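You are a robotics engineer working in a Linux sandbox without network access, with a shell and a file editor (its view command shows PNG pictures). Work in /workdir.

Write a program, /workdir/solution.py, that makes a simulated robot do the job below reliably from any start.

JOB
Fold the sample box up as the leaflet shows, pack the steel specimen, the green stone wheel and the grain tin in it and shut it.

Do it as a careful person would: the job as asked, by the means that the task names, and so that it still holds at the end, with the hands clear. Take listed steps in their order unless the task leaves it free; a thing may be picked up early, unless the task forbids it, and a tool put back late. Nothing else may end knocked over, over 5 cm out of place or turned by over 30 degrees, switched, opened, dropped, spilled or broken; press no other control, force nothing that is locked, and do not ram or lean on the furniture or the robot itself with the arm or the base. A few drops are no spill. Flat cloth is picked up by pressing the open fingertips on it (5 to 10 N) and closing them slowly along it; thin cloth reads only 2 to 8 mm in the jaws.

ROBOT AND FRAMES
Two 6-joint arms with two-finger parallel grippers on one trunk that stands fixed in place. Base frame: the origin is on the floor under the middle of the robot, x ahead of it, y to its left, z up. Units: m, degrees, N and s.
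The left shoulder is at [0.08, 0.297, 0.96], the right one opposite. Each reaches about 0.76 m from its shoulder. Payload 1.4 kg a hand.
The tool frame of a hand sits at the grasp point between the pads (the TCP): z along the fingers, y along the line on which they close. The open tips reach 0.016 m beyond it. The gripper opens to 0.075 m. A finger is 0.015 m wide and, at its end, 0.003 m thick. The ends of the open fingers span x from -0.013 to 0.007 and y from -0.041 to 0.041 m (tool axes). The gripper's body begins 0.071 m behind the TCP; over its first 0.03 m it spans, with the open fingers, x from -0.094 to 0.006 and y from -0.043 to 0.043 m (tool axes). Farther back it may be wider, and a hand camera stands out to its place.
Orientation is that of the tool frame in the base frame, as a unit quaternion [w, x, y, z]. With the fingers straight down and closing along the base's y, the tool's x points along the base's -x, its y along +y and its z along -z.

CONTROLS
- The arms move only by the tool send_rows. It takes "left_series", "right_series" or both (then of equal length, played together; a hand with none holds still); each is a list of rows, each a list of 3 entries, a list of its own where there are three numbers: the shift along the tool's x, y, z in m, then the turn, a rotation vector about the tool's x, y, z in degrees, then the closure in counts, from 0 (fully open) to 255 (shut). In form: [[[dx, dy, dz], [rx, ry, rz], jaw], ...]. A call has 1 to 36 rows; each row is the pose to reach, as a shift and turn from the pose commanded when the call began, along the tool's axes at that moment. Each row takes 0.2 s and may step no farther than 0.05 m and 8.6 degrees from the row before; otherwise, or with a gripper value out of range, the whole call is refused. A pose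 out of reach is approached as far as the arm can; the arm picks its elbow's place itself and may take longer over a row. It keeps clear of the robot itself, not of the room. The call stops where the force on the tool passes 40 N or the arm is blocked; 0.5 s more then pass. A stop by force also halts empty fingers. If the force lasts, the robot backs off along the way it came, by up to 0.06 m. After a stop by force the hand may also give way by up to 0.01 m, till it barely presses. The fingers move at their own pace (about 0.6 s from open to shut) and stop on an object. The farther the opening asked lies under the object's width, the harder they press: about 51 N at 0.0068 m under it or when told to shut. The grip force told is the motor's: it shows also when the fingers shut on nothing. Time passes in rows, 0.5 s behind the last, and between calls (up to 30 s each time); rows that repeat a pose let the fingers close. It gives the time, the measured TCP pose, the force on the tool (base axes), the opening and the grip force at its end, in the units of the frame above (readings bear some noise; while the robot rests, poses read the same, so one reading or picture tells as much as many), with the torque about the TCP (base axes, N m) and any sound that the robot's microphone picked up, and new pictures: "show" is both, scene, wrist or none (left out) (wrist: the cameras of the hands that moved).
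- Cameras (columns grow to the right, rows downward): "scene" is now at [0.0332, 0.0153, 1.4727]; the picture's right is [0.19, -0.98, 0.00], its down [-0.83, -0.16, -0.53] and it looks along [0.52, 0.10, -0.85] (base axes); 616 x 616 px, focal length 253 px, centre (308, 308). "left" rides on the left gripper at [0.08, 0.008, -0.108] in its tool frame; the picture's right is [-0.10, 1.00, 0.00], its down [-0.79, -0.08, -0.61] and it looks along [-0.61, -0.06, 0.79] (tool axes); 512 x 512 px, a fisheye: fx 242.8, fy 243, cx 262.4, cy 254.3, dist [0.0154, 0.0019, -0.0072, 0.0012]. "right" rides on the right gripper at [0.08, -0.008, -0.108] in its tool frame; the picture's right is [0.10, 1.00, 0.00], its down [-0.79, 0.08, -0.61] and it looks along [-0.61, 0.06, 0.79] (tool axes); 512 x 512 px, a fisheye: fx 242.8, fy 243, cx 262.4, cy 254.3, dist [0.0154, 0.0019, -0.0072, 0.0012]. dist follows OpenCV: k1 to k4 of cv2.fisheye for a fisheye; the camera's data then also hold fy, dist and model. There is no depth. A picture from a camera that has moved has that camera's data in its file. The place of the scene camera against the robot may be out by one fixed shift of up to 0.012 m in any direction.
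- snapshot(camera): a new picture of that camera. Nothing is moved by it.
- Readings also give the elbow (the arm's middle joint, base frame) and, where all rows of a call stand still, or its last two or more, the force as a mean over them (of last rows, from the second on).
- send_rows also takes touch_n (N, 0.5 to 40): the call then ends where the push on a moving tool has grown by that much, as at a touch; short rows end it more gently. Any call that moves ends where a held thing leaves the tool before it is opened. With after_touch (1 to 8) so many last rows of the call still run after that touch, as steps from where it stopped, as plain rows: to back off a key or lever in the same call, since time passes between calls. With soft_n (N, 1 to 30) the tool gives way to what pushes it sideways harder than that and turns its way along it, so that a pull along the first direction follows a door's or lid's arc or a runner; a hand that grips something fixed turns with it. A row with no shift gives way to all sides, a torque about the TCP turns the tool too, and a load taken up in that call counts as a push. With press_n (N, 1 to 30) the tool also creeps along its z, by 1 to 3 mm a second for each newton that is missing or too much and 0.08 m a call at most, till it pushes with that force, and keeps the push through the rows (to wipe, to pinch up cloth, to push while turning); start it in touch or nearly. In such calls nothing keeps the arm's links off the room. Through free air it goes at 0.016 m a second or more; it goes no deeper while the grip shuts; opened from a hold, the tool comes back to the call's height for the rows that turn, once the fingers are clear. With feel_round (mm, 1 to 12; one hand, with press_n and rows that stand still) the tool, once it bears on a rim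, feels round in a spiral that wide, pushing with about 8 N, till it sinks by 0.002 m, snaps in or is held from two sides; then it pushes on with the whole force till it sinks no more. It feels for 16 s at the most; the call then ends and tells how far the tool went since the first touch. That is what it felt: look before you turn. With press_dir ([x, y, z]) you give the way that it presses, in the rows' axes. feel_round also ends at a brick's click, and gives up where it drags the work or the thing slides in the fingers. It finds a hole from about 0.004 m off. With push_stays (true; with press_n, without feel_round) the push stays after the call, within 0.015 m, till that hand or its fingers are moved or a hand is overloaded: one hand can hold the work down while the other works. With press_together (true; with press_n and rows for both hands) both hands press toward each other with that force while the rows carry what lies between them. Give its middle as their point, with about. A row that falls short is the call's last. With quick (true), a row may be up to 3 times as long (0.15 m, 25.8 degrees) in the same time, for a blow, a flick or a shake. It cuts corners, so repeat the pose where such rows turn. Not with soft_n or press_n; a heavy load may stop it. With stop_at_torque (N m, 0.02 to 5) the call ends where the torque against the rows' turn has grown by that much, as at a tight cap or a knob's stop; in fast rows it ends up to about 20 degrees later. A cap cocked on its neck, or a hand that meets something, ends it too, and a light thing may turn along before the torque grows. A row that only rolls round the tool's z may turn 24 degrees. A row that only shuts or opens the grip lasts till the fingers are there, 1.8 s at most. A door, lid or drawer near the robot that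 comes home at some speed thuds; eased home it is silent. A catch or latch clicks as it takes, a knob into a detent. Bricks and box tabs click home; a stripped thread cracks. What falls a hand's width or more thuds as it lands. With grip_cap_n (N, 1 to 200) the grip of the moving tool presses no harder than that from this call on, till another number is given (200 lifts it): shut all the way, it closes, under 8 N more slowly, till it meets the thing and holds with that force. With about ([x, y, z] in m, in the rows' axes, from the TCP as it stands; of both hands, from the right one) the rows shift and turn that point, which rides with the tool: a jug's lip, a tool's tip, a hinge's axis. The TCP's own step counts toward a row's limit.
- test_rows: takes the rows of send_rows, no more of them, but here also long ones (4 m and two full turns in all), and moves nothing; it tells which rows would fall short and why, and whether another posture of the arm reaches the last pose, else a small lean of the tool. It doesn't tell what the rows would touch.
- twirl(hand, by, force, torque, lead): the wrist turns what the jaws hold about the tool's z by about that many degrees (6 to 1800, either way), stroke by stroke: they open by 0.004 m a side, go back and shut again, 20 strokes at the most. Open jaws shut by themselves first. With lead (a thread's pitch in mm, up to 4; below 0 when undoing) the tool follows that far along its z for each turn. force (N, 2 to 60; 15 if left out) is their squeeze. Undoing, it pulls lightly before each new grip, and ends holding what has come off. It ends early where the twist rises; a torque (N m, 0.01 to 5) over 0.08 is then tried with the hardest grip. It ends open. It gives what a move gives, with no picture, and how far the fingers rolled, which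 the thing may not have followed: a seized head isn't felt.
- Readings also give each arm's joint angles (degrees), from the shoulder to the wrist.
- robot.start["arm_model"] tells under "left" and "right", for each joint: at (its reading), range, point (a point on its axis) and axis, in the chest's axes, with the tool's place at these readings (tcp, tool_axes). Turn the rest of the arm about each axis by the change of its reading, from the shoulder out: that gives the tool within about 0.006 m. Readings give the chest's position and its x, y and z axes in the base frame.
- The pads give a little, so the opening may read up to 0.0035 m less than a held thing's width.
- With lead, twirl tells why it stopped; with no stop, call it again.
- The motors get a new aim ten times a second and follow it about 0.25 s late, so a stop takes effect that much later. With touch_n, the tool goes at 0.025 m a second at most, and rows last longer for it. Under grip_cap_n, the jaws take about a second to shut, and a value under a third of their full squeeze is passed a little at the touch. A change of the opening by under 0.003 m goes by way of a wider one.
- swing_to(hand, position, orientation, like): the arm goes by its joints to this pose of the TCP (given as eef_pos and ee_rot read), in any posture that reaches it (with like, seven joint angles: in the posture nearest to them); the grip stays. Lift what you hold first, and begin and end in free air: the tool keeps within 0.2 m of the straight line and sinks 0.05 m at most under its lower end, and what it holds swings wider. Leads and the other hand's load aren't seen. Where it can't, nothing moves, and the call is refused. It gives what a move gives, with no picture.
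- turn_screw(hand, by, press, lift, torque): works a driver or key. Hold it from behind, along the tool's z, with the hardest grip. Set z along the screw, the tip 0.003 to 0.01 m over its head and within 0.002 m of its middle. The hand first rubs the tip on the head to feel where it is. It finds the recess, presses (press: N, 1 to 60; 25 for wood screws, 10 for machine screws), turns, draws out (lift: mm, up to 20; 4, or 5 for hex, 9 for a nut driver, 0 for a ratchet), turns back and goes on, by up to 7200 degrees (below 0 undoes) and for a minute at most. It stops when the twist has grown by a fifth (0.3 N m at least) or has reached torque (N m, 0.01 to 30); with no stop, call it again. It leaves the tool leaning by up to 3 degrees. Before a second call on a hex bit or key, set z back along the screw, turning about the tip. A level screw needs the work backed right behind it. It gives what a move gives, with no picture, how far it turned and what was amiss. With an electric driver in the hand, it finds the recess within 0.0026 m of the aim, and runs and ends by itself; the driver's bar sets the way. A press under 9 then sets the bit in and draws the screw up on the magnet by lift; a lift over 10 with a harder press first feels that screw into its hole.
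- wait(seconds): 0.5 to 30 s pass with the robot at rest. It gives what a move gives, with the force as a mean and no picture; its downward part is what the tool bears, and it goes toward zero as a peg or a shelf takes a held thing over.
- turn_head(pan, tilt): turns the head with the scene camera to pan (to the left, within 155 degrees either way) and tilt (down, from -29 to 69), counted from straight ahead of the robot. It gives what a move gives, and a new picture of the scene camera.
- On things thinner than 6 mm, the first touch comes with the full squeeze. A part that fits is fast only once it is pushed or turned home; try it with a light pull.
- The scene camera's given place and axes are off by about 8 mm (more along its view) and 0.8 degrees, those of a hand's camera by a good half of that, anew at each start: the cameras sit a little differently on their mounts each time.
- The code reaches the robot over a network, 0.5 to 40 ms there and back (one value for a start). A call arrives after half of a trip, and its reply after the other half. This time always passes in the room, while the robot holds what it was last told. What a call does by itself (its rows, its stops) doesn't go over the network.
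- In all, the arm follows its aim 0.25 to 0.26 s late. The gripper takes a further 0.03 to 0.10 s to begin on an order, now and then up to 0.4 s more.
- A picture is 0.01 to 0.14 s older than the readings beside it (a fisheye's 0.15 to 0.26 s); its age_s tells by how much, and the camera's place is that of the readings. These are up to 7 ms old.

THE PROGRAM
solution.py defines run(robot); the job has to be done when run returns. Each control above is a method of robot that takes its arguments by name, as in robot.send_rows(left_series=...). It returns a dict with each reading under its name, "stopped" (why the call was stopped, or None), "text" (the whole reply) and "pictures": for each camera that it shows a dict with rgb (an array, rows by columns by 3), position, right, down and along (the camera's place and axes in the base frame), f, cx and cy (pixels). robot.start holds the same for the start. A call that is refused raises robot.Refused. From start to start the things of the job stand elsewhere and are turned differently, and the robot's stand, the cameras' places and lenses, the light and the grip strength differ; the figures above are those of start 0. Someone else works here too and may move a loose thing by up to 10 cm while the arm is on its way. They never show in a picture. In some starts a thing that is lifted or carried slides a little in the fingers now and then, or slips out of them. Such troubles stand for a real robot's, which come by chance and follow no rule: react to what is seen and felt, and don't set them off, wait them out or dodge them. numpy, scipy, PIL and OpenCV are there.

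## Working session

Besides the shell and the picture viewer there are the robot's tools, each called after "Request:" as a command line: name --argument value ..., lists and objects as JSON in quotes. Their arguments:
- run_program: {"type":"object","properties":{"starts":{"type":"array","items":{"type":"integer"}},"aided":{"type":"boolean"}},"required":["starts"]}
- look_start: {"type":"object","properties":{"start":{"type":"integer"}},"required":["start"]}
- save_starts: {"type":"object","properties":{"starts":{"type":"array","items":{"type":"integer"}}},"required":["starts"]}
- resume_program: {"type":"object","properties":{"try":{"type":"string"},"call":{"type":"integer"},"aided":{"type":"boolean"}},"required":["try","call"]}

Start 0 reads:
t: 0.0
left_eef_pos: [0.3049, 0.2512, 0.9724]
left_ee_rot: [0.001, 0.0, 1.0, 0.002]
left_ft_force: [-0.8, -0.8, -0.6]
left_ft_torque: [0.0, 0.01, -0.01]
left_width: 0.0749
left_grip_force: 0.1
left_joint angles: [9.8, 4.6, 0.0, 101.5, 73.9, 90.2, 9.7]
left_elbow: [0.1016, 0.2931, 1.2234]
right_eef_pos: [0.2702, -0.0332, 0.9524]
right_ee_rot: [-0.001, -0.002, 1.0, 0.003]
right_ft_force: [0.5, 0.4, 0.4]
right_ft_torque: [0.01, -0.02, 0.02]
right_width: 0.075
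right_grip_force: 0.1
right_joint angles: [46.3, 21.3, 0.0, 85.4, 73.1, 89.7, 46.1]
right_elbow: [0.14, -0.2152, 1.2063]
chest position: [-0.0, 0.0, 0.96]
chest axes: [[1.0, 0.0004, 0.0], [-0.0004, 1.0, 0.0], [0.0, 0.0, 1.0]]
head pan, tilt: [10.9, 58.1]
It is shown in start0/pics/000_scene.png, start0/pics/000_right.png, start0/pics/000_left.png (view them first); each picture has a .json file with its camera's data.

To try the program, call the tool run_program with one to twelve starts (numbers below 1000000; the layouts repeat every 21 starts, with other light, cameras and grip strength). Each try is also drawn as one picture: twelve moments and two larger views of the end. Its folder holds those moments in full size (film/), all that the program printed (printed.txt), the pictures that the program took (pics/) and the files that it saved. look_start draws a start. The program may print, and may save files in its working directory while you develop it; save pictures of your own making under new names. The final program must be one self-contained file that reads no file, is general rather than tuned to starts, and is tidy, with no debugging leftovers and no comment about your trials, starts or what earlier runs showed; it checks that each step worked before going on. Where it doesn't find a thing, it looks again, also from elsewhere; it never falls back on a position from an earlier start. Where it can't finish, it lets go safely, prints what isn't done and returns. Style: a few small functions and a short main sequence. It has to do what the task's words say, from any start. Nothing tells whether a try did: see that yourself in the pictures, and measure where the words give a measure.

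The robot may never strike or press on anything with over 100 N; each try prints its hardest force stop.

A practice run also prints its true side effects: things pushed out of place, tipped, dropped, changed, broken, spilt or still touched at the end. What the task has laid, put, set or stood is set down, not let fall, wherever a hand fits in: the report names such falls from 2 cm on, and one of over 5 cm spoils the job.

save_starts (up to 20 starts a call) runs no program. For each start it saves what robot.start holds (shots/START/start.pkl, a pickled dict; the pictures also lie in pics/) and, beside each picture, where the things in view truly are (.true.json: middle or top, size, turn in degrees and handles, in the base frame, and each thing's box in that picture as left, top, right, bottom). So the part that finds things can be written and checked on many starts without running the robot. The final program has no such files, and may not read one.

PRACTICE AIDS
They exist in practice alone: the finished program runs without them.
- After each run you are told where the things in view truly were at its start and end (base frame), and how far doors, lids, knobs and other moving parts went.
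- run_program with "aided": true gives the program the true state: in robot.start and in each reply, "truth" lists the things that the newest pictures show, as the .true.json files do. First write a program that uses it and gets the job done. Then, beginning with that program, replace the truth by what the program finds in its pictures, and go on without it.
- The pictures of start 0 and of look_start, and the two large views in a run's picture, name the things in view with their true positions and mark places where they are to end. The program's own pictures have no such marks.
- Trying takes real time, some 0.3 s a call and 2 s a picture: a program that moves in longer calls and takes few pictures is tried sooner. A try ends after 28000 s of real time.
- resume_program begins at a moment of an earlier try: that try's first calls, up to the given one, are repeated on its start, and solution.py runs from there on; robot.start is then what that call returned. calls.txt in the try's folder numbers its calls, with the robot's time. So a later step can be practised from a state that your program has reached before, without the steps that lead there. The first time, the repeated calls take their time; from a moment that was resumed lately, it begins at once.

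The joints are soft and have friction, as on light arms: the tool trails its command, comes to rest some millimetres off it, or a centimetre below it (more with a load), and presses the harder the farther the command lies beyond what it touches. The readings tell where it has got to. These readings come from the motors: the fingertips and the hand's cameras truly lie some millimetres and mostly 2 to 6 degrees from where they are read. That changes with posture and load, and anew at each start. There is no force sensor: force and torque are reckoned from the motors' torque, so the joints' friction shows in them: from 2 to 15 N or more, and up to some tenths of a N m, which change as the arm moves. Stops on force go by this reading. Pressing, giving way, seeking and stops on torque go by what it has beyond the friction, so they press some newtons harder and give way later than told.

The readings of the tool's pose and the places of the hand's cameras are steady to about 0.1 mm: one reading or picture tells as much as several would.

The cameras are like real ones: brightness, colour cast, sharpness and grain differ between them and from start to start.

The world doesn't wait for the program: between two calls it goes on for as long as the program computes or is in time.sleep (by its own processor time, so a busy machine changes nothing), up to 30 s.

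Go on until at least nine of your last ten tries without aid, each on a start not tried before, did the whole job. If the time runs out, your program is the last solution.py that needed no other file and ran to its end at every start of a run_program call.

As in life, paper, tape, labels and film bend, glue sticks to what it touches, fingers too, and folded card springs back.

```bash
cd /workdir; ls -laR . | head -60; cat start0/pics/*.json; nproc; free -g; python3 -V; python3 -c "import cv2, scipy, numpy; print(cv2.__version__, scipy.__version__, numpy.__version__)"; pip list 2>/dev/null
```

```text
.:
total 16
drwxr-xr-x  4 agent agent 4096 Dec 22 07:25 .
drwxr-xr-x 22 root  root  4096 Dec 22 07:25 ..
drwxr-xr-x  2 agent agent 4096 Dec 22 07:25 pics
drwxr-xr-x  3 agent agent 4096 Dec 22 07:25 start0

./pics:
total 8
drwxr-xr-x 2 agent agent 4096 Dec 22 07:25 .
drwxr-xr-x 4 agent agent 4096 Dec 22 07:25 ..

./start0:
total 12
drwxr-xr-x 3 agent agent 4096 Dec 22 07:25 .
drwxr-xr-x 4 agent agent 4096 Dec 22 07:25 ..
drwxr-xr-x 2 agent agent 4096 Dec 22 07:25 pics

./start0/pics:
total 1100
drwxr-xr-x 2 agent agent   4096 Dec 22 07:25 .
drwxr-xr-x 3 agent agent   4096 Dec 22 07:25 ..
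-rw-r--r-- 1 agent agent    275 Jan  1  1970 000_left.json
-rw-r--r-- 1 agent agent 321956 Jan  1  1970 000_left.png
-rw-r--r-- 1 agent agent    274 Jan  1  1970 000_right.json
-rw-r--r-- 1 agent agent 325880 Jan  1  1970 000_right.png
-rw-r--r-- 1 agent agent    198 Jan  1  1970 000_scene.json
-rw-r--r-- 1 agent agent 453270 Jan  1  1970 000_scene.png
{"position": [0.2254, 0.2594, 1.0801], "right": [0.0984, 0.9951, 0.0047], "down": [0.7857, -0.0806, 0.6133], "along": [0.6107, -0.0567, -0.7898], "f": 242.8, "cx": 262.4, "cy": 254.3, "fy": 243.0, "dist": [0.0154, 0.0019, -0.0072, 0.0012], "model": "fisheye", "age_s": 0.228}{"position": [0.1907, -0.0424, 1.0609], "right": [-0.101, 0.9949, 0.0062], "down": [0.7876, 0.0761, 0.6114], "along": [0.6078, 0.0667, -0.7913], "f": 242.8, "cx": 262.4, "cy": 254.3, "fy": 243.0, "dist": [0.0154, 0.0019, -0.0072, 0.0012], "model": "fisheye", "age_s": 0.245}{"position": [0.0332, 0.0153, 1.4727], "right": [0.1898, -0.9818, 0.0], "down": [-0.8337, -0.1612, -0.5282], "along": [0.5186, 0.1003, -0.8491], "f": 252.7, "cx": 308.0, "cy": 308.0, "age_s": 0.026}2
               total        used        free      shared  buff/cache   available
Mem:               3           0           3           0           0           3
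Swap:              0           0           0
Python 3.13.15
4.12.0 1.16.1 2.3.5
```

View /workdir/start0/pics/000_scene.png

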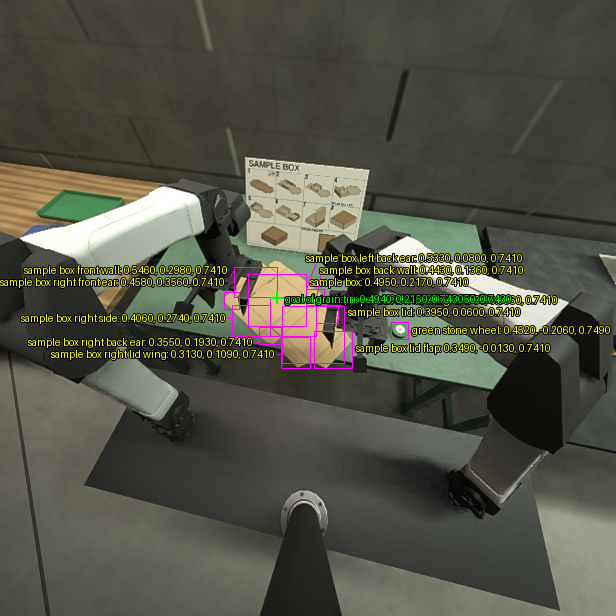

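View /workdir/start0/pics/000_right.png

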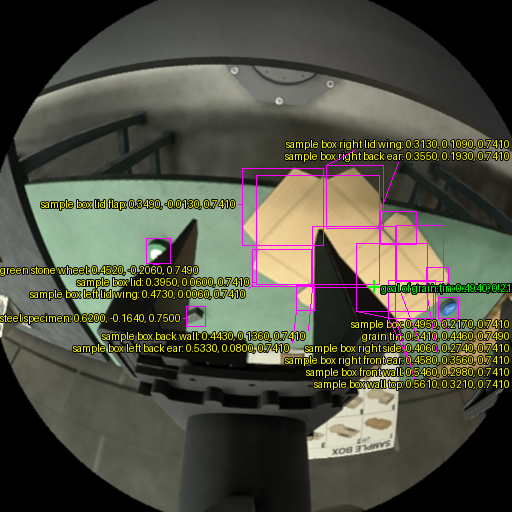

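View /workdir/start0/pics/000_left.png

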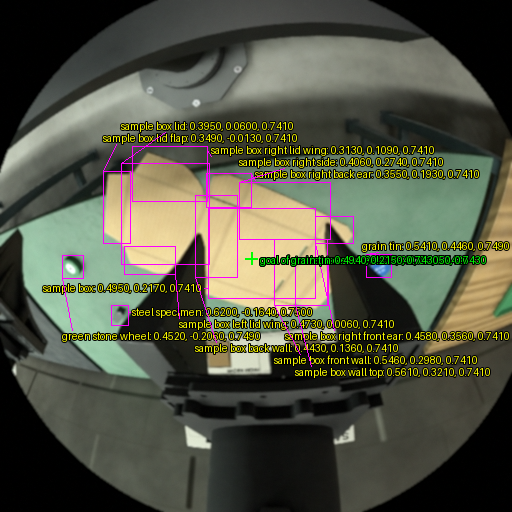

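Request:
save_starts --starts '[0,1,2,3,4,5,6,7,8,9,10,11,12,13,14,15,16,17,18,19]'

```text
shots/0: start.pkl, pics/000_scene.true.json, pics/000_right.true.json, pics/000_left.true.json
shots/1: start.pkl, pics/000_scene.true.json, pics/000_right.true.json, pics/000_left.true.json
shots/2: start.pkl, pics/000_scene.true.json, pics/000_right.true.json, pics/000_left.true.json
shots/3: start.pkl, pics/000_scene.true.json, pics/000_right.true.json, pics/000_left.true.json
shots/4: start.pkl, pics/000_scene.true.json, pics/000_right.true.json, pics/000_left.true.json
shots/5: start.pkl, pics/000_scene.true.json, pics/000_right.true.json, pics/000_left.true.json
shots/6: start.pkl, pics/000_scene.true.json, pics/000_right.true.json, pics/000_left.true.json
shots/7: start.pkl, pics/000_scene.true.json, pics/000_right.true.json, pics/000_left.true.json
shots/8: start.pkl, pics/000_scene.true.json, pics/000_right.true.json, pics/000_left.true.json
shots/9: start.pkl, pics/000_scene.true.json, pics/000_right.true.json, pics/000_left.true.json
shots/10: start.pkl, pics/000_scene.true.json, pics/000_right.true.json, pics/000_left.true.json
shots/11: start.pkl, pics/000_scene.true.json, pics/000_right.true.json, pics/000_left.true.json
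shots/12: start.pkl, pics/000_scene.true.json, pics/000_right.true.json, pics/000_left.true.json
shots/13: start.pkl, pics/000_scene.true.json, pics/000_right.true.json, pics/000_left.true.json
shots/14: start.pkl, pics/000_scene.true.json, pics/000_right.true.json, pics/000_left.true.json
shots/15: start.pkl, pics/000_scene.true.json, pics/000_right.true.json, pics/000_left.true.json
shots/16: start.pkl, pics/000_scene.true.json, pics/000_right.true.json, pics/000_left.true.json
shots/17: start.pkl, pics/000_scene.true.json, pics/000_right.true.json, pics/000_left.true.json
shots/18: start.pkl, pics/000_scene.true.json, pics/000_right.true.json, pics/000_left.true.json
shots/19: start.pkl, pics/000_scene.true.json, pics/000_right.true.json, pics/000_left.true.json
```

```bash
cd /workdir; ls shots shots/0 shots/0/pics; cat shots/0/pics/*scene*.true.json
```

```text
shots:
0
1
10
11
12
13
14
15
16
17
18
19
2
3
4
5
6
7
8
9

shots/0:
pics
start.pkl

shots/0/pics:
000_left.json
000_left.png
000_left.true.json
000_right.json
000_right.png
000_right.true.json
000_scene.json
000_scene.png
000_scene.true.json
{"time_s": 0.0, "things": [{"name": "sample box", "centre": [0.495, 0.217, 0.741], "size": [0.163, 0.143, 0.003], "yaw": 147.0, "tilt": 0, "foot_top_z": [0.74, 0.743], "box": [248, 274, 306, 326]}, {"name": "steel specimen", "centre": [0.62, -0.164, 0.75], "size": [0.055, 0.02, 0.02], "yaw": -50.0, "tilt": 0, "foot_top_z": [0.74, 0.76]}, {"name": "sample box inside", "top": [0.494, 0.215, 0.743], "size": [0.136, 0.106], "yaw": 147.0}, {"name": "green stone wheel", "centre": [0.452, -0.206, 0.749], "size": [0.05, 0.05, 0.018], "yaw": -73.0, "tilt": 0, "foot_top_z": [0.74, 0.758], "box": [391, 322, 408, 339]}, {"name": "grain tin", "centre": [0.541, 0.446, 0.749], "size":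 [0.048, 0.048, 0.019], "yaw": 117.0, "tilt": 0, "foot_top_z": [0.74, 0.759]}, {"name": "sample box lid flap", "centre": [0.349, -0.013, 0.741], "handles": [[0.342, -0.023, 0.741]], "moves": "turns", "axis": [-0.84, 0.54, 0.0], "pivot": [0.359, 0.004, 0.741], "now": 0.0, "shut_open": [90.0, 0.0], "box": [314, 331, 352, 368]}, {"name": "sample box right back ear", "centre": [0.355, 0.193, 0.741], "handles": [[0.347, 0.174, 0.741]], "moves": "turns", "axis": [-0.84, 0.54, 0.0], "pivot": [0.369, 0.217, 0.741], "now": 0.0, "shut_open": [90.0, 0.0], "box": [259, 327, 281, 344]}, {"name": "sample box right side", "centre": [0.406, 0.274, 0.741], "moves": "turns", "axis": [0.54, 0.84, 0.0], "pivot": [0.426, 0.261, 0.741], "now": 0.0, "shut_open": [90.0, 0.0], "box": [232, 305, 270, 336]}, {"name": "sample box right lid wing", "centre": [0.313, 0.109, 0.741], "handles": [[0.295, 0.107, 0.741]], "moves": "turns", "axis": [0.54, 0.84, 0.0], "pivot": [0.33, 0.101, 0.741], "now": 0.0, "shut_open": [90.0, 0.0], "box": [281, 337, 310, 368]}, {"name": "sample box lid", "centre": [0.395, 0.06, 0.741], "moves": "turns", "axis": [-0.84, 0.54, 0.0], "pivot": [0.431, 0.116, 0.741], "now": -0.0, "shut_open": [90.0, 0.0], "box": [282, 306, 344, 363]}, {"name": "sample box left lid wing", "centre": [0.473, 0.006, 0.741], "handles": [[0.479, -0.011, 0.741]], "moves": "turns", "axis": [-0.54, -0.84, 0.0], "pivot": [0.46, 0.018, 0.741], "now": 0.0, "shut_open": [90.0, 0.0], "box": [316, 305, 338, 323]}, {"name": "sample box back wall", "centre": [0.443, 0.136, 0.741], "moves": "turns", "axis": [-0.84, 0.54, 0.0], "pivot": [0.456, 0.157, 0.741], "now": -0.0, "shut_open": [90.0, 0.0], "box": [270, 297, 316, 336]}, {"name": "sample box right front ear", "centre": [0.458, 0.356, 0.741], "handles": [[0.474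, 0.373, 0.741]], "moves": "turns", "axis": [0.84, -0.54, 0.0], "pivot": [0.442, 0.332, 0.741], "now": -0.0, "shut_open": [90.0, 0.0], "box": [224, 292, 239, 309]}, {"name": "sample box front wall", "centre": [0.546, 0.298, 0.741], "moves": "turns", "axis": [0.84, -0.54, 0.0], "pivot": [0.533, 0.277, 0.741], "now": -0.0, "shut_open": [90.0, 0.0], "box": [234, 267, 277, 297]}, {"name": "sample box wall top", "centre": [0.561, 0.321, 0.741], "moves": "turns", "axis": [0.84, -0.54, 0.0], "pivot": [0.559, 0.318, 0.741], "now": -0.0, "shut_open": [90.0, 0.0]}, {"name": "sample box left back ear", "centre": [0.533, 0.08, 0.741], "handles": [[0.514, 0.068, 0.741]], "moves": "turns", "axis": [-0.84, 0.54, 0.0], "pivot": [0.548, 0.102, 0.741], "now": 0.0, "shut_open": [90.0, 0.0], "box": [306, 289, 324, 305]}]}
```

```bash
cd /workdir; python3 - <<'E'
import json,pickle,glob
for s in [0]:
    d={}
    for c in ['scene','left','right']:
        for t in json.load(open(f'shots/{s}/pics/000_{c}.true.json'))['things']:
            t.pop('box',None); d[t['name']]=t
    for k,v in d.items(): print(v)
st=pickle.load(open('shots/0/start.pkl','rb'))
for k,v in st.items():
    if k!='pictures': print(k,':',v)
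print({k:(v if k!='rgb' else v.shape) for k,v in st['pictures']['left'].items()})
E
```

```text
{'name': 'sample box', 'centre': [0.495, 0.217, 0.741], 'size': [0.163, 0.143, 0.003], 'yaw': 147.0, 'tilt': 0, 'foot_top_z': [0.74, 0.743]}
{'name': 'steel specimen', 'centre': [0.62, -0.164, 0.75], 'size': [0.055, 0.02, 0.02], 'yaw': -50.0, 'tilt': 0, 'foot_top_z': [0.74, 0.76]}
{'name': 'sample box inside', 'top': [0.494, 0.215, 0.743], 'size': [0.136, 0.106], 'yaw': 147.0}
{'name': 'green stone wheel', 'centre': [0.452, -0.206, 0.749], 'size': [0.05, 0.05, 0.018], 'yaw': -73.0, 'tilt': 0, 'foot_top_z': [0.74, 0.758]}
{'name': 'grain tin', 'centre': [0.541, 0.446, 0.749], 'size': [0.048, 0.048, 0.019], 'yaw': 117.0, 'tilt': 0, 'foot_top_z': [0.74, 0.759]}
{'name': 'sample box lid flap', 'centre': [0.349, -0.013, 0.741], 'handles': [[0.342, -0.023, 0.741]], 'moves': 'turns', 'axis': [-0.84, 0.54, 0.0], 'pivot': [0.359, 0.004, 0.741], 'now': 0.0, 'shut_open': [90.0, 0.0]}
{'name': 'sample box right back ear', 'centre': [0.355, 0.193, 0.741], 'handles': [[0.347, 0.174, 0.741]], 'moves': 'turns', 'axis': [-0.84, 0.54, 0.0], 'pivot': [0.369, 0.217, 0.741], 'now': 0.0, 'shut_open': [90.0, 0.0]}
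{'name': 'sample box right side', 'centre': [0.406, 0.274, 0.741], 'moves': 'turns', 'axis': [0.54, 0.84, 0.0], 'pivot': [0.426, 0.261, 0.741], 'now': 0.0, 'shut_open': [90.0, 0.0]}
{'name': 'sample box right lid wing', 'centre': [0.313, 0.109, 0.741], 'handles': [[0.295, 0.107, 0.741]], 'moves': 'turns', 'axis': [0.54, 0.84, 0.0], 'pivot': [0.33, 0.101, 0.741], 'now': 0.0, 'shut_open': [90.0, 0.0]}
{'name': 'sample box lid', 'centre': [0.395, 0.06, 0.741], 'moves': 'turns', 'axis': [-0.84, 0.54, 0.0], 'pivot': [0.431, 0.116, 0.741], 'now': -0.0, 'shut_open': [90.0, 0.0]}
{'name': 'sample box left lid wing', 'centre': [0.473, 0.006, 0.741], 'handles': [[0.479, -0.011, 0.741]], 'moves': 'turns', 'axis': [-0.54, -0.84, 0.0], 'pivot': [0.46, 0.018, 0.741], 'now': 0.0, 'shut_open': [90.0, 0.0]}
{'name': 'sample box back wall', 'centre': [0.443, 0.136, 0.741], 'moves': 'turns', 'axis': [-0.84, 0.54, 0.0], 'pivot': [0.456, 0.157, 0.741], 'now': -0.0, 'shut_open': [90.0, 0.0]}
{'name': 'sample box right front ear', 'centre': [0.458, 0.356, 0.741], 'handles': [[0.474, 0.373, 0.741]], 'moves': 'turns', 'axis': [0.84, -0.54, 0.0], 'pivot': [0.442, 0.332, 0.741], 'now': -0.0, 'shut_open': [90.0, 0.0]}
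{'name': 'sample box front wall', 'centre': [0.546, 0.298, 0.741], 'moves': 'turns', 'axis': [0.84, -0.54, 0.0], 'pivot': [0.533, 0.277, 0.741], 'now': -0.0, 'shut_open': [90.0, 0.0]}
{'name': 'sample box wall top', 'centre': [0.561, 0.321, 0.741], 'moves': 'turns', 'axis': [0.84, -0.54, 0.0], 'pivot': [0.559, 0.318, 0.741], 'now': -0.0, 'shut_open': [90.0, 0.0]}
{'name': 'sample box left back ear', 'centre': [0.533, 0.08, 0.741], 'handles': [[0.514, 0.068, 0.741]], 'moves': 'turns', 'axis': [-0.84, 0.54, 0.0], 'pivot': [0.548, 0.102, 0.741], 'now': 0.0, 'shut_open': [90.0, 0.0]}
stopped : None
text : t: 0.0
left_eef_pos: [0.3049, 0.2512, 0.9724]
left_ee_rot: [0.001, 0.0, 1.0, 0.002]
left_ft_force: [-0.8, -0.8, -0.6]
left_ft_torque: [0.0, 0.01, -0.01]
left_width: 0.0749
left_grip_force: 0.1
left_joint angles: [9.8, 4.6, 0.0, 101.5, 73.9, 90.2, 9.7]
left_elbow: [0.1016, 0.2931, 1.2234]
right_eef_pos: [0.2702, -0.0332, 0.9524]
right_ee_rot: [-0.001, -0.002, 1.0, 0.003]
right_ft_force: [0.5, 0.4, 0.4]
right_ft_torque: [0.01, -0.02, 0.02]
right_width: 0.075
right_grip_force: 0.1
right_joint angles: [46.3, 21.3, 0.0, 85.4, 73.1, 89.7, 46.1]
right_elbow: [0.14, -0.2152, 1.2063]
chest position: [-0.0, 0.0, 0.96]
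chest axes: [[1.0, 0.0004, 0.0], [-0.0004, 1.0, 0.0], [0.0, 0.0, 1.0]]
head pan, tilt: [10.9, 58.1]
t : 0.0
left_eef_pos : [0.3049, 0.2512, 0.9724]
left_ee_rot : [0.001, 0.0, 1.0, 0.002]
left_ft_force : [-0.8, -0.8, -0.6]
left_ft_torque : [0.0, 0.01, -0.01]
left_width : 0.0749
left_grip_force : 0.1
left_joint angles : [9.8, 4.6, 0.0, 101.5, 73.9, 90.2, 9.7]
left_elbow : [0.1016, 0.2931, 1.2234]
right_eef_pos : [0.2702, -0.0332, 0.9524]
right_ee_rot : [-0.001, -0.002, 1.0, 0.003]
right_ft_force : [0.5, 0.4, 0.4]
right_ft_torque : [0.01, -0.02, 0.02]
right_width : 0.075
right_grip_force : 0.1
right_joint angles : [46.3, 21.3, 0.0, 85.4, 73.1, 89.7, 46.1]
right_elbow : [0.14, -0.2152, 1.2063]
chest position : [-0.0, 0.0, 0.96]
chest axes : [[1.0, 0.0004, 0.0], [-0.0004, 1.0, 0.0], [0.0, 0.0, 1.0]]
head pan, tilt : [10.9, 58.1]
arm_model : {'left': {'at': [9.75, 4.58, 0.0, 101.53, 73.86, 90.25, 9.72], 'range': [[-148.0, 173.0], [-88.0, 118.0], [0.0, 0.0], [2.0, 175.0], [-88.0, 88.0], [2.0, 178.0], [-118.0, 118.0]], 'point': [[0.06, 0.3, -0.0409], [0.0797, 0.2966, 0.0], [0.0797, 0.2966, 0.0], [0.1005, 0.293, 0.2632], [0.3489, 0.2503, 0.2528], [0.3878, 0.2436, 0.1788], [0.349, 0.2505, 0.1435]], 'axis': [[0.0, 0.0, -1.0], [0.1694, 0.9855, 0.0], [0.0, 0.0, 0.0], [0.1694, 0.9855, 0.0], [0.1694, 0.9855, 0.0], [0.9855, -0.1694, 0.0006], [-0.0013, -0.0041, 1.0]], 'slides': [False, False, False, False, False, False, False], 'tcp': [0.3051, 0.251, 0.0125], 'tool_axes': [[-1.0, 0.0006, -0.0013], [0.0006, 1.0, 0.0041], [0.0013, 0.0041, -1.0]]}, 'right': {'at': [46.28, 21.34, 0.0, 85.39, 73.13, 89.69, 46.06], 'range': [[-148.0, 173.0], [-88.0, 118.0], [0.0, 0.0], [2.0, 175.0], [-88.0, 88.0], [2.0, 178.0], [-118.0, 118.0]], 'point': [[0.06, -0.3, -0.0409], [0.0738, -0.2855, 0.0], [0.0738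, -0.2855, 0.0], [0.1402, -0.2161, 0.2459], [0.3143, -0.0341, 0.2328], [0.3418, -0.0054, 0.1589], [0.3144, -0.0337, 0.1235]], 'axis': [[0.0, 0.0, 1.0], [-0.7227, 0.6912, 0.0], [0.0, 0.0, 0.0], [-0.7227, 0.6912, 0.0], [-0.7227, 0.6912, 0.0], [-0.6912, -0.7227, -0.0025], [-0.0022, 0.0056, -1.0]], 'slides': [False, False, False, False, False, False, False], 'tcp': [0.2701, -0.0332, -0.0074], 'tool_axes': [[-1.0, -0.0039, 0.0021], [-0.0039, 1.0, 0.0056], [-0.0022, 0.0056, -1.0]]}}
{'position': array([0.2254, 0.2594, 1.0801]), 'right': array([0.0984, 0.9951, 0.0047]), 'down': array([ 0.7857, -0.0806,  0.6133]), 'along': array([ 0.6107, -0.0567, -0.7898]), 'f': 242.8, 'cx': 262.4, 'cy': 254.3, 'fy': 243.0, 'dist': array([ 0.0154,  0.0019, -0.0072,  0.0012]), 'model': 'fisheye', 'age_s': 0.228, 'rgb': (512, 512, 3)}
```

```bash
cd /workdir; mkdir -p w; python3 - <<'E'
from PIL import Image
im=Image.new('RGB',(5*400,4*330))
for s in range(20):
    a=Image.open(f'shots/{s}/pics/000_scene.png').crop((108,110,508,440))
    im.paste(a,((s%5)*400,(s//5)*330))
im.save('w/all.png')
a=Image.open('shots/0/pics/000_scene.png').crop((230,140,390,270)).resize((1280,1040),Image.LANCZOS); a.save('w/leaf.png')
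E
```

```text
(no output)
```

View /workdir/w/all.png

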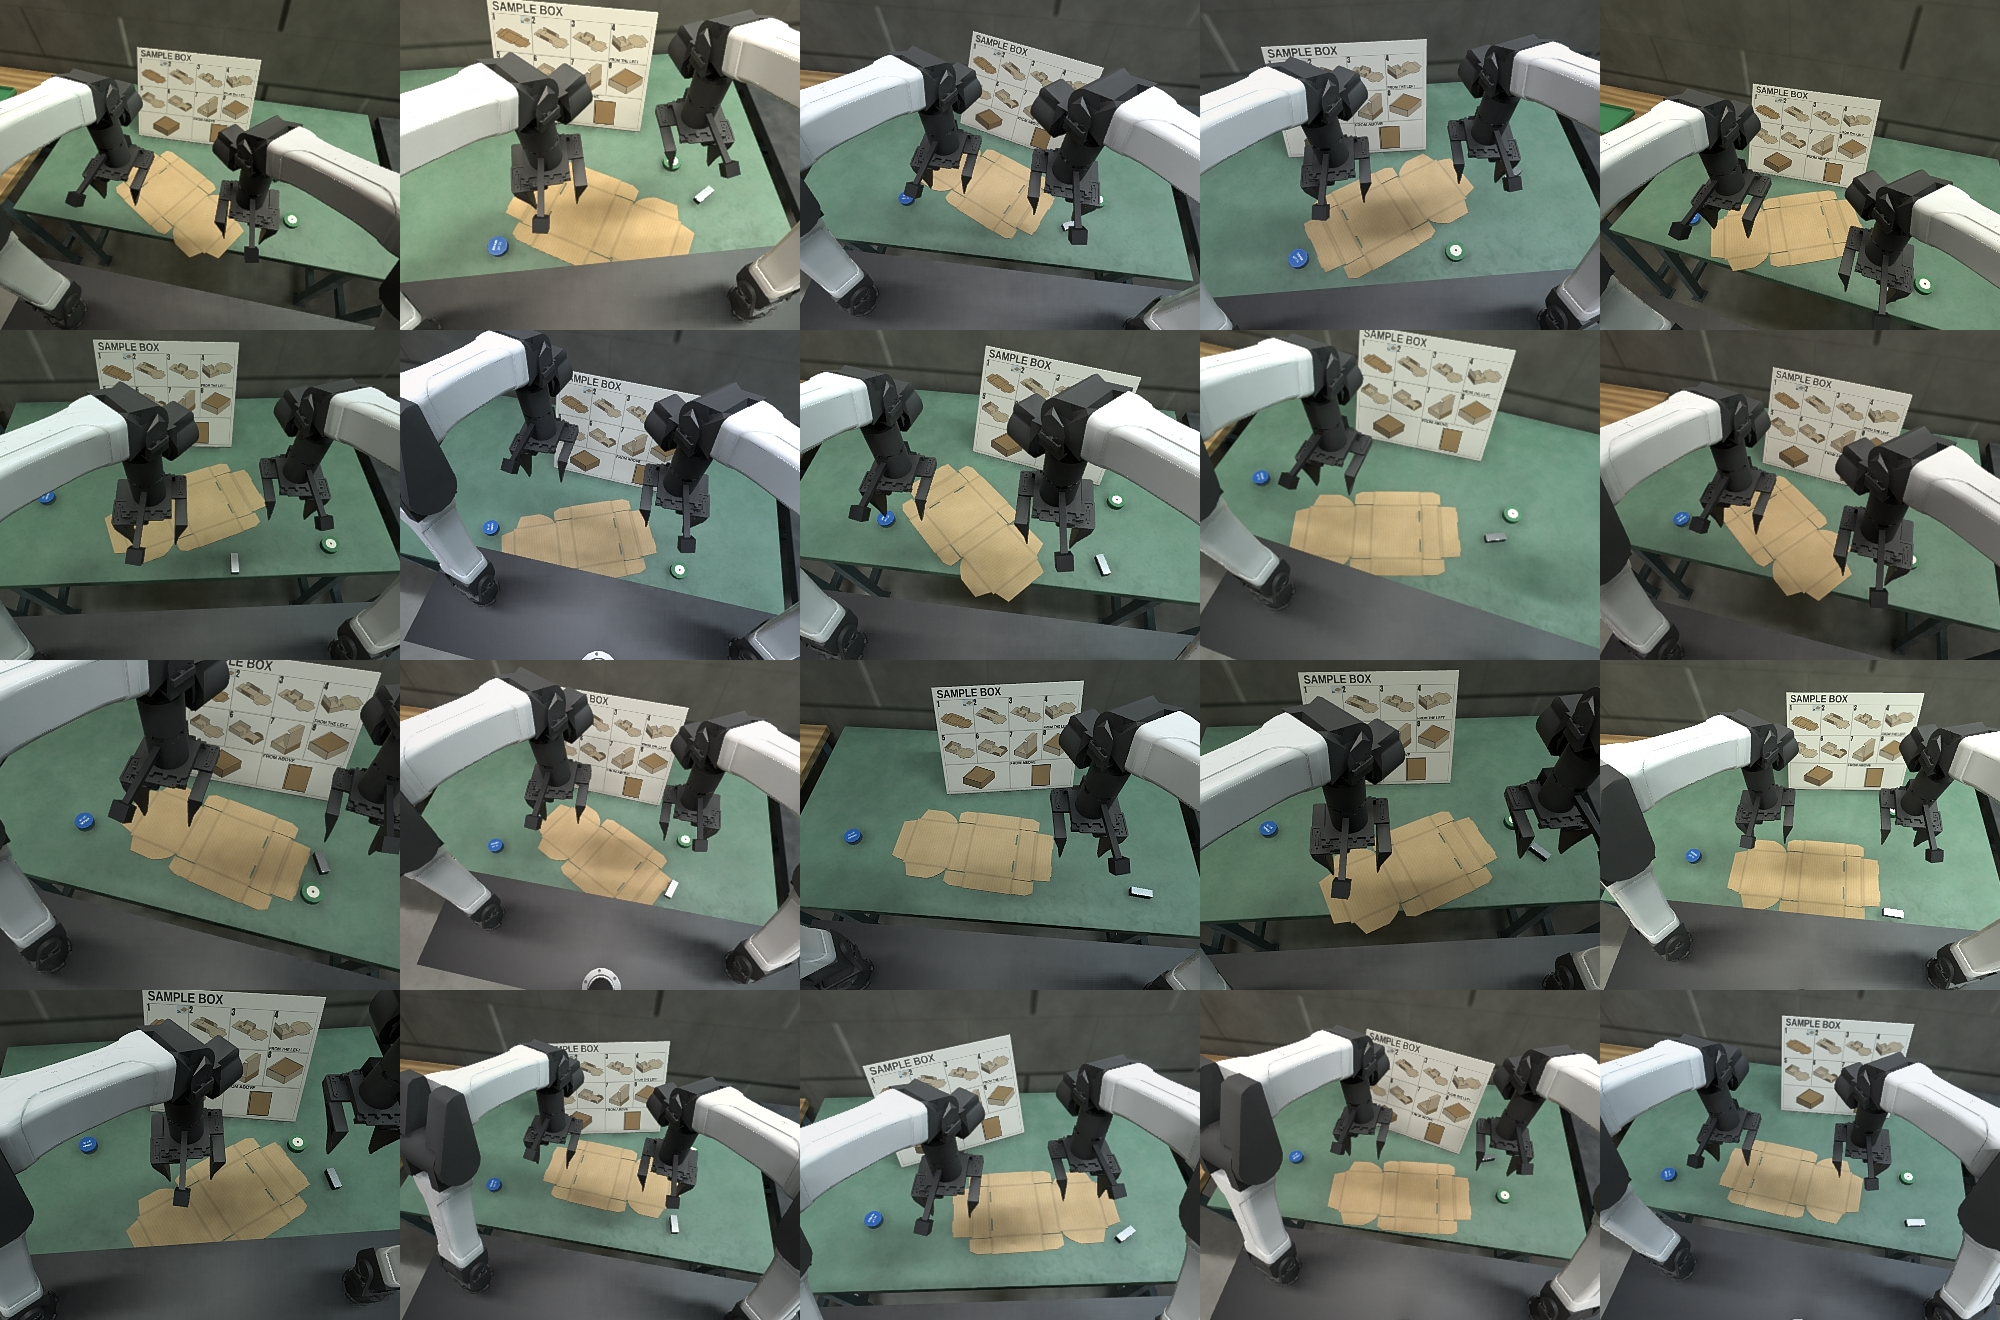

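View /workdir/w/leaf.png

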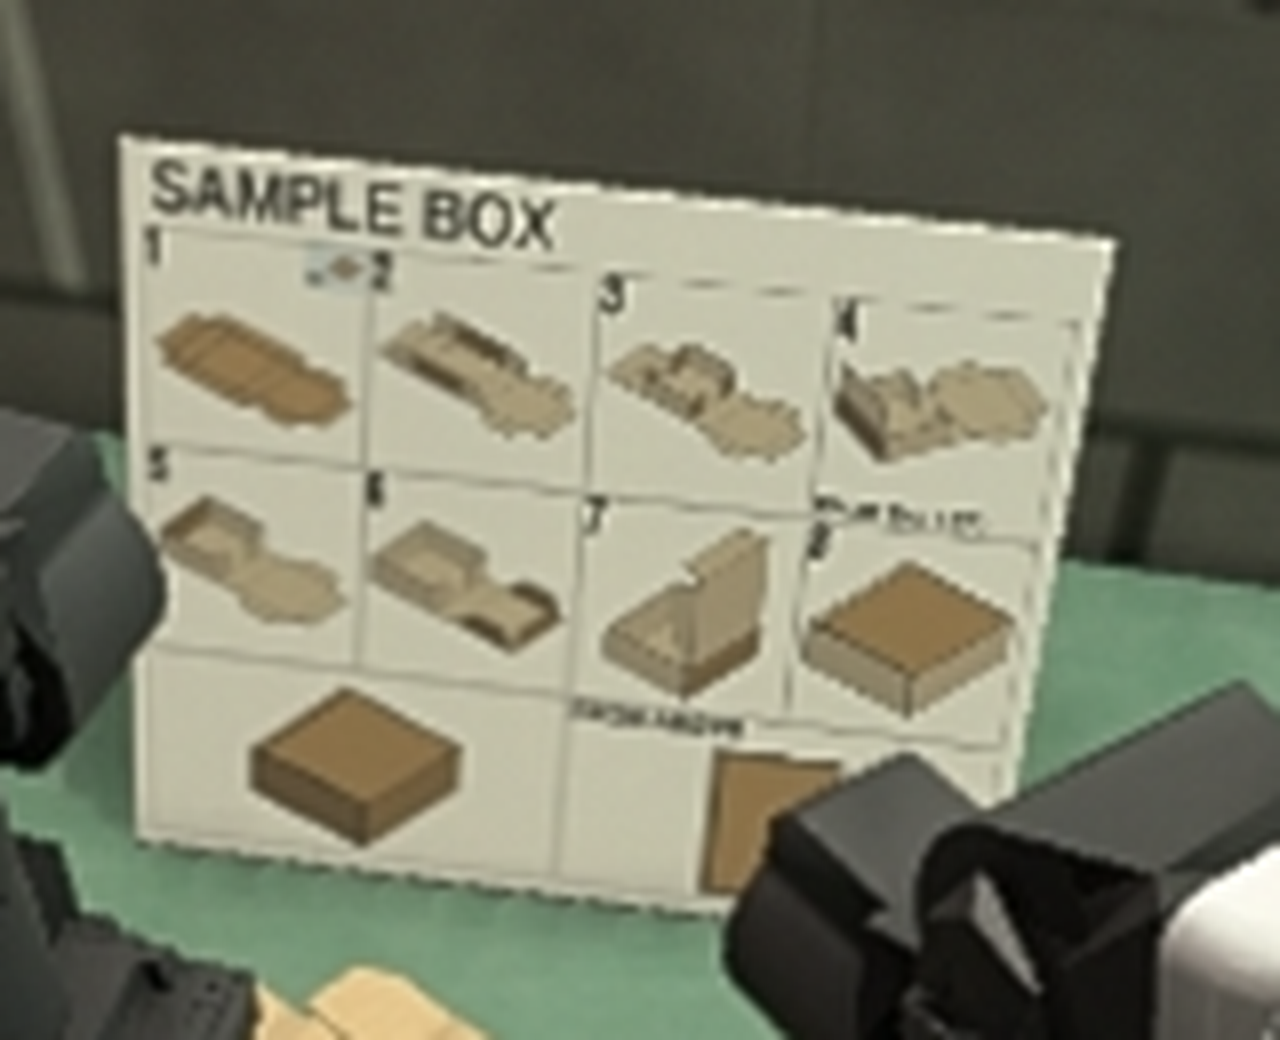

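```bash
cd /workdir; cat > w/truth.py <<'E'
import json,pickle,glob,numpy as np
def truth(s):
    d={}
    for c in ['scene','left','right']:
        for t in json.load(open(f'/workdir/shots/{s}/pics/000_{c}.true.json'))['things']:
            t.pop('box',None); d[t['name']]=t
    return d
if __name__=='__main__':
    from collections import defaultdict
    P=defaultdict(list)
    for s in range(20):
        d=truth(s)
        b=d['sample box']
        st=pickle.load(open(f'/workdir/shots/{s}/start.pkl','rb'))
        print(s,b['centre'],b['size'],b['yaw'],[ (d[k]['centre'],d[k]['size'],d[k]['yaw']) if k in d else None for k in ['steel specimen','green stone wheel','grain tin']], st['chest position'], [k for k in d if not k.startswith('sample box') and k not in ['steel specimen','green stone wheel','grain tin']])
        y=np.radians(b['yaw']);R=np.array([[np.cos(y),-np.sin(y),0],[np.sin(y),np.cos(y),0],[0,0,1]])
        for k,t in d.items():
            if 'pivot' in t:
                P[k].append(np.r_[R.T@(np.array(t['centre'])-b['centre']),R.T@(np.array(t['pivot'])-b['centre']),R.T@t['axis'],R.T@(np.array(t.get('handles',[b['centre']])[0])-b['centre']),np.array(t['shut_open'])/1000])
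    np.set_printoptions(suppress=True,precision=1,linewidth=200)
    for k,v in P.items():
        v=np.array(v)*1000; print(f'{k:32s}',len(v),v.mean(0),v.std(0)[:6].max().round(1))
E
python3 w/truth.py
```

```text
0 [0.495, 0.217, 0.741] [0.163, 0.143, 0.003] 147.0 [([0.62, -0.164, 0.75], [0.055, 0.02, 0.02], -50.0), ([0.452, -0.206, 0.749], [0.05, 0.05, 0.018], -73.0), ([0.541, 0.446, 0.749], [0.048, 0.048, 0.019], 117.0)] [-0.0, 0.0, 0.96] []
1 [0.327, 0.007, 0.741] [0.163, 0.143, 0.003] 151.0 [([0.34, -0.325, 0.75], [0.055, 0.02, 0.02], 123.0), ([0.448, -0.263, 0.749], [0.05, 0.05, 0.018], 102.0), ([0.252, 0.206, 0.749], [0.048, 0.048, 0.019], -16.0)] [-0.0, 0.0001, 0.9601] []
2 [0.444, 0.047, 0.741] [0.163, 0.143, 0.003] -27.0 [([0.344, -0.19, 0.75], [0.055, 0.02, 0.02], 116.0), ([0.44, -0.276, 0.749], [0.05, 0.05, 0.018], -58.0), ([0.371, 0.327, 0.749], [0.048, 0.048, 0.019], -88.0)] [-0.0001, 0.0002, 0.96] []
3 [0.37, 0.044, 0.741] [0.163, 0.143, 0.003] -155.0 [([0.47, -0.364, 0.75], [0.055, 0.02, 0.02], 123.0), ([0.255, -0.16, 0.749], [0.05, 0.05, 0.018], 13.0), ([0.266, 0.233, 0.749], [0.048, 0.048, 0.019], -144.0)] [0.0001, 0.0001, 0.9599] []
4 [0.518, 0.155, 0.741] [0.163, 0.143, 0.003] 28.0 [([0.378, -0.121, 0.75], [0.055, 0.02, 0.02], -155.0), ([0.422, -0.208, 0.749], [0.05, 0.05, 0.018], -78.0), ([0.428, 0.502, 0.749], [0.048, 0.048, 0.019], -67.0)] [-0.0001, -0.0001, 0.9603] []
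5 [0.504, -0.049, 0.741] [0.163, 0.143, 0.003] 20.0 [([0.304, -0.119, 0.75], [0.055, 0.02, 0.02], -3.0), ([0.35, -0.392, 0.749], [0.05, 0.05, 0.018], 42.0), ([0.539, 0.425, 0.749], [0.048, 0.048, 0.019], 175.0)] [-0.0001, 0.0001, 0.96] []
6 [0.297, 0.083, 0.741] [0.163, 0.143, 0.003] 23.0 [([0.54, -0.217, 0.75], [0.055, 0.02, 0.02], -163.0), ([0.253, -0.175, 0.749], [0.05, 0.05, 0.018], 154.0), ([0.255, 0.413, 0.749], [0.048, 0.048, 0.019], -164.0)] [-0.0, -0.0001, 0.9602] []
7 [0.46, 0.174, 0.741] [0.163, 0.143, 0.003] 136.0 [([0.338, -0.23, 0.75], [0.055, 0.02, 0.02], -161.0), ([0.549, -0.281, 0.749], [0.05, 0.05, 0.018], 102.0), ([0.404, 0.375, 0.749], [0.048, 0.048, 0.019], -18.0)] [0.0, -0.0, 0.9601] []
8 [0.329, 0.128, 0.741] [0.163, 0.143, 0.003] 18.0 [([0.391, -0.138, 0.75], [0.055, 0.02, 0.02], 113.0), ([0.478, -0.172, 0.749], [0.05, 0.05, 0.018], -7.0), ([0.362, 0.573, 0.749], [0.048, 0.048, 0.019], -139.0)] [0.0001, 0.0001, 0.9599] []
9 [0.512, 0.226, 0.741] [0.163, 0.143, 0.003] 142.0 [([0.598, -0.126, 0.75], [0.055, 0.02, 0.02], 11.0), ([0.457, -0.194, 0.749], [0.05, 0.05, 0.018], 179.0), ([0.432, 0.492, 0.749], [0.048, 0.048, 0.019], 151.0)] [0.0001, 0.0001, 0.96] []
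10 [0.416, 0.034, 0.741] [0.163, 0.143, 0.003] -10.0 [([0.422, -0.175, 0.75], [0.055, 0.02, 0.02], -156.0), ([0.34, -0.163, 0.749], [0.05, 0.05, 0.018], -132.0), ([0.387, 0.421, 0.749], [0.048, 0.048, 0.019], 146.0)] [0.0, 0.0001, 0.9601] []
11 [0.3, 0.027, 0.741] [0.163, 0.143, 0.003] -29.0 [([0.249, -0.16, 0.75], [0.055, 0.02, 0.02], -20.0), ([0.425, -0.192, 0.749], [0.05, 0.05, 0.018], -172.0), ([0.288, 0.423, 0.749], [0.048, 0.048, 0.019], -62.0)] [0.0001, -0.0002, 0.96] []
12 [0.43, 0.06, 0.741] [0.163, 0.143, 0.003] -4.0 [([0.324, -0.35, 0.75], [0.055, 0.02, 0.02], -97.0), ([0.525, -0.265, 0.749], [0.05, 0.05, 0.018], 171.0), ([0.44, 0.485, 0.749], [0.048, 0.048, 0.019], 126.0)] [-0.0001, -0.0001, 0.9601] []
13 [0.41, -0.101, 0.741] [0.163, 0.143, 0.003] 22.0 [([0.412, -0.404, 0.75], [0.055, 0.02, 0.02], -140.0), ([0.518, -0.356, 0.749], [0.05, 0.05, 0.018], 3.0), ([0.527, 0.344, 0.749], [0.048, 0.048, 0.019], 48.0)] [-0.0, 0.0001, 0.9599] []
14 [0.307, -0.033, 0.741] [0.163, 0.143, 0.003] 0.0 [([0.213, -0.239, 0.75], [0.055, 0.02, 0.02], 86.0), ([0.581, -0.265, 0.749], [0.05, 0.05, 0.018], 174.0), ([0.338, 0.39, 0.749], [0.048, 0.048, 0.019], -118.0)] [0.0, -0.0, 0.96] []
15 [0.311, -0.112, 0.741] [0.163, 0.143, 0.003] 27.0 [([0.331, -0.358, 0.75], [0.055, 0.02, 0.02], -171.0), ([0.443, -0.287, 0.749], [0.05, 0.05, 0.018], -59.0), ([0.479, 0.284, 0.749], [0.048, 0.048, 0.019], 106.0)] [-0.0, -0.0003, 0.9599] []
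16 [0.47, 0.091, 0.741] [0.163, 0.143, 0.003] 176.0 [([0.321, -0.18, 0.75], [0.055, 0.02, 0.02], 7.0), ([0.616, -0.236, 0.749], [0.05, 0.05, 0.018], -136.0), ([0.358, 0.422, 0.749], [0.048, 0.048, 0.019], 2.0)] [0.0002, -0.0, 0.96] []
17 [0.436, -0.053, 0.741] [0.163, 0.143, 0.003] -178.0 [([0.344, -0.347, 0.75], [0.055, 0.02, 0.02], -58.0), ([0.662, -0.234, 0.749], [0.05, 0.05, 0.018], 145.0), ([0.41, 0.339, 0.749], [0.048, 0.048, 0.019], -21.0)] [-0.0, 0.0001, 0.9599] []
18 [0.359, 0.009, 0.741] [0.163, 0.143, 0.003] 5.0 [([0.538, -0.221, 0.75], [0.055, 0.02, 0.02], 108.0), ([0.395, -0.275, 0.749], [0.05, 0.05, 0.018], 56.0), ([0.439, 0.456, 0.749], [0.048, 0.048, 0.019], 141.0)] [0.0001, -0.0, 0.9599] []
19 [0.397, 0.157, 0.741] [0.163, 0.143, 0.003] 176.0 [([0.309, -0.305, 0.75], [0.055, 0.02, 0.02], -79.0), ([0.467, -0.286, 0.749], [0.05, 0.05, 0.018], -127.0), ([0.335, 0.505, 0.749], [0.048, 0.048, 0.019], 31.0)] [0.0001, -0.0001, 0.9599] []
sample box lid flap              17 [  -0.2  272.1    0.    -0.1  252.4    0.  1000.2    0.9    0.    -0.1  284.4    0.    90.     0. ] 1.6
sample box right back ear        14 [ 105.4   95.3    0.   106.1   68.1    0.  1000.3    2.3    0.   101.   115.7    0.    90.     0. ] 0.7
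sample box right side            15 [ 105.4    0.2    0.    81.4    0.1    0.     3.6 -999.8    0.     0.     0.     0.    90.     0. ] 0.8
sample box right lid wing        15 [  95.1  189.1    0.    76.9  186.2    0.     0.6 -999.9    0.   109.   200.2    0.    90.     0. ] 1.2
sample box lid                   20 [  -0.3  186.2    0.    -0.2  119.5    0.  1000.     0.9    0.     0.     0.     0.    90.     0. ] 1.0
sample box left lid wing         17 [ -95.4  189.     0.   -77.4  186.2    0.    -0.6 1000.     0.  -109.2  200.2    0.    90.     0. ] 1.2
sample box back wall             18 [  -0.1   95.7    0.     0.    71.4    0.  1000.     0.5    0.     0.     0.     0.    90.     0. ] 0.8
sample box right front ear       14 [ 105.7  -97.1    0.   106.1  -67.9    0.  -999.7   -3.5    0.   101.4 -119.9    0.    90.     0. ] 0.6
sample box front wall            19 [  -0.1  -95.9    0.    -0.1  -71.7    0.  -999.9   -0.7    0.     0.     0.     0.    90.     0. ] 0.7
sample box wall top              18 [    0.   -123.2     0.      0.   -119.7     0.  -1000.1    -0.7     0.      0.      0.      0.     90.      0. ] 0.8
sample box left back ear         14 [-105.7   95.1    0.  -106.3   68.2    0.  1000.    -0.6    0.   -95.9  115.8    0.    90.     0. ] 0.7
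sample box inner wall            15 [   -0.1  -150.1     0.     -0.   -126.4     0.  -1000.     -0.9     0.     -0.   -165.9     0.     90.      0. ] 0.8
sample box left side             12 [-105.8    0.     0.   -81.6   -0.     0.     0.3  999.4    0.     0.     0.     0.    90.     0. ] 0.6
sample box left front ear        12 [ -105.8   -97.3     0.   -106.4   -68.1     0.  -1000.1     1.5     0.    -95.9  -120.2     0.     90.      0. ] 0.7
```

```bash
cd /workdir; cat > solution.py <<'E'
import numpy as np, os, sys, pickle
from scipy.spatial.transform import Rotation as Rot, Slerp

def rot_of(q): return Rot.from_quat([q[1],q[2],q[3],q[0]]).as_matrix()
def frame(z, x):
    z=np.array(z,float); z/=np.linalg.norm(z); x=np.array(x,float); x-=z*(x@z); x/=np.linalg.norm(x)
    return np.c_[x,np.cross(z,x),z]
def run(robot):
    print(os.getcwd(), os.listdir('.'), sys.version, [m for m in dir(robot) if not m.startswith('_')])
    st=robot.start
    cmd={h:(np.array(st[h+'_eef_pos']),rot_of(st[h+'_ee_rot'])) for h in ('left','right')}
    def go(h,p,R,jaw=0,show='none'):
        p0,R0=cmd[h]; p=np.array(p,float)
        rv=Rot.from_matrix(R0.T@R).as_rotvec(degrees=True); d=R0.T@(p-p0)
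        n=int(max(np.linalg.norm(d)/0.03,np.linalg.norm(rv)/6,1))+1
        rows=[[list(d*k/n),list(rv*k/n),jaw] for k in range(1,n+1)]
        rows.append(rows[-1])
        r=robot.send_rows(**{h+'_series':rows},show=show); cmd[h]=(p,R)
        print(h,p,r['text']); print(list(r.keys()))
        return r
    D=frame([0,0,-1],[-1,0,0])
    go('right',[0.3,-0.42,1.0],D)
    go('left',[0.3,0.55,1.0],D,show='scene')
    go('left',[0.47,0.12,0.86],frame([0.3,0,-1],[-1,0,0]),show='wrist')
    go('left',[0.47,0.12,0.86],frame([0.0,0,-1],[-1,0,0]),show='wrist')
    go('left',[0.5,0.14,0.92],frame([1.0,0,-0.8],[-1,0,0]),show='wrist')
    go('left',[0.58,0.14,0.96],frame([1.0,0,0.3],[0,0,-1]),show='wrist')
    go('left',[0.58,0.14,0.98],frame([1.0,0,-0.1],[0,0,-1]),show='both')
E
```

```text
(no output)
```

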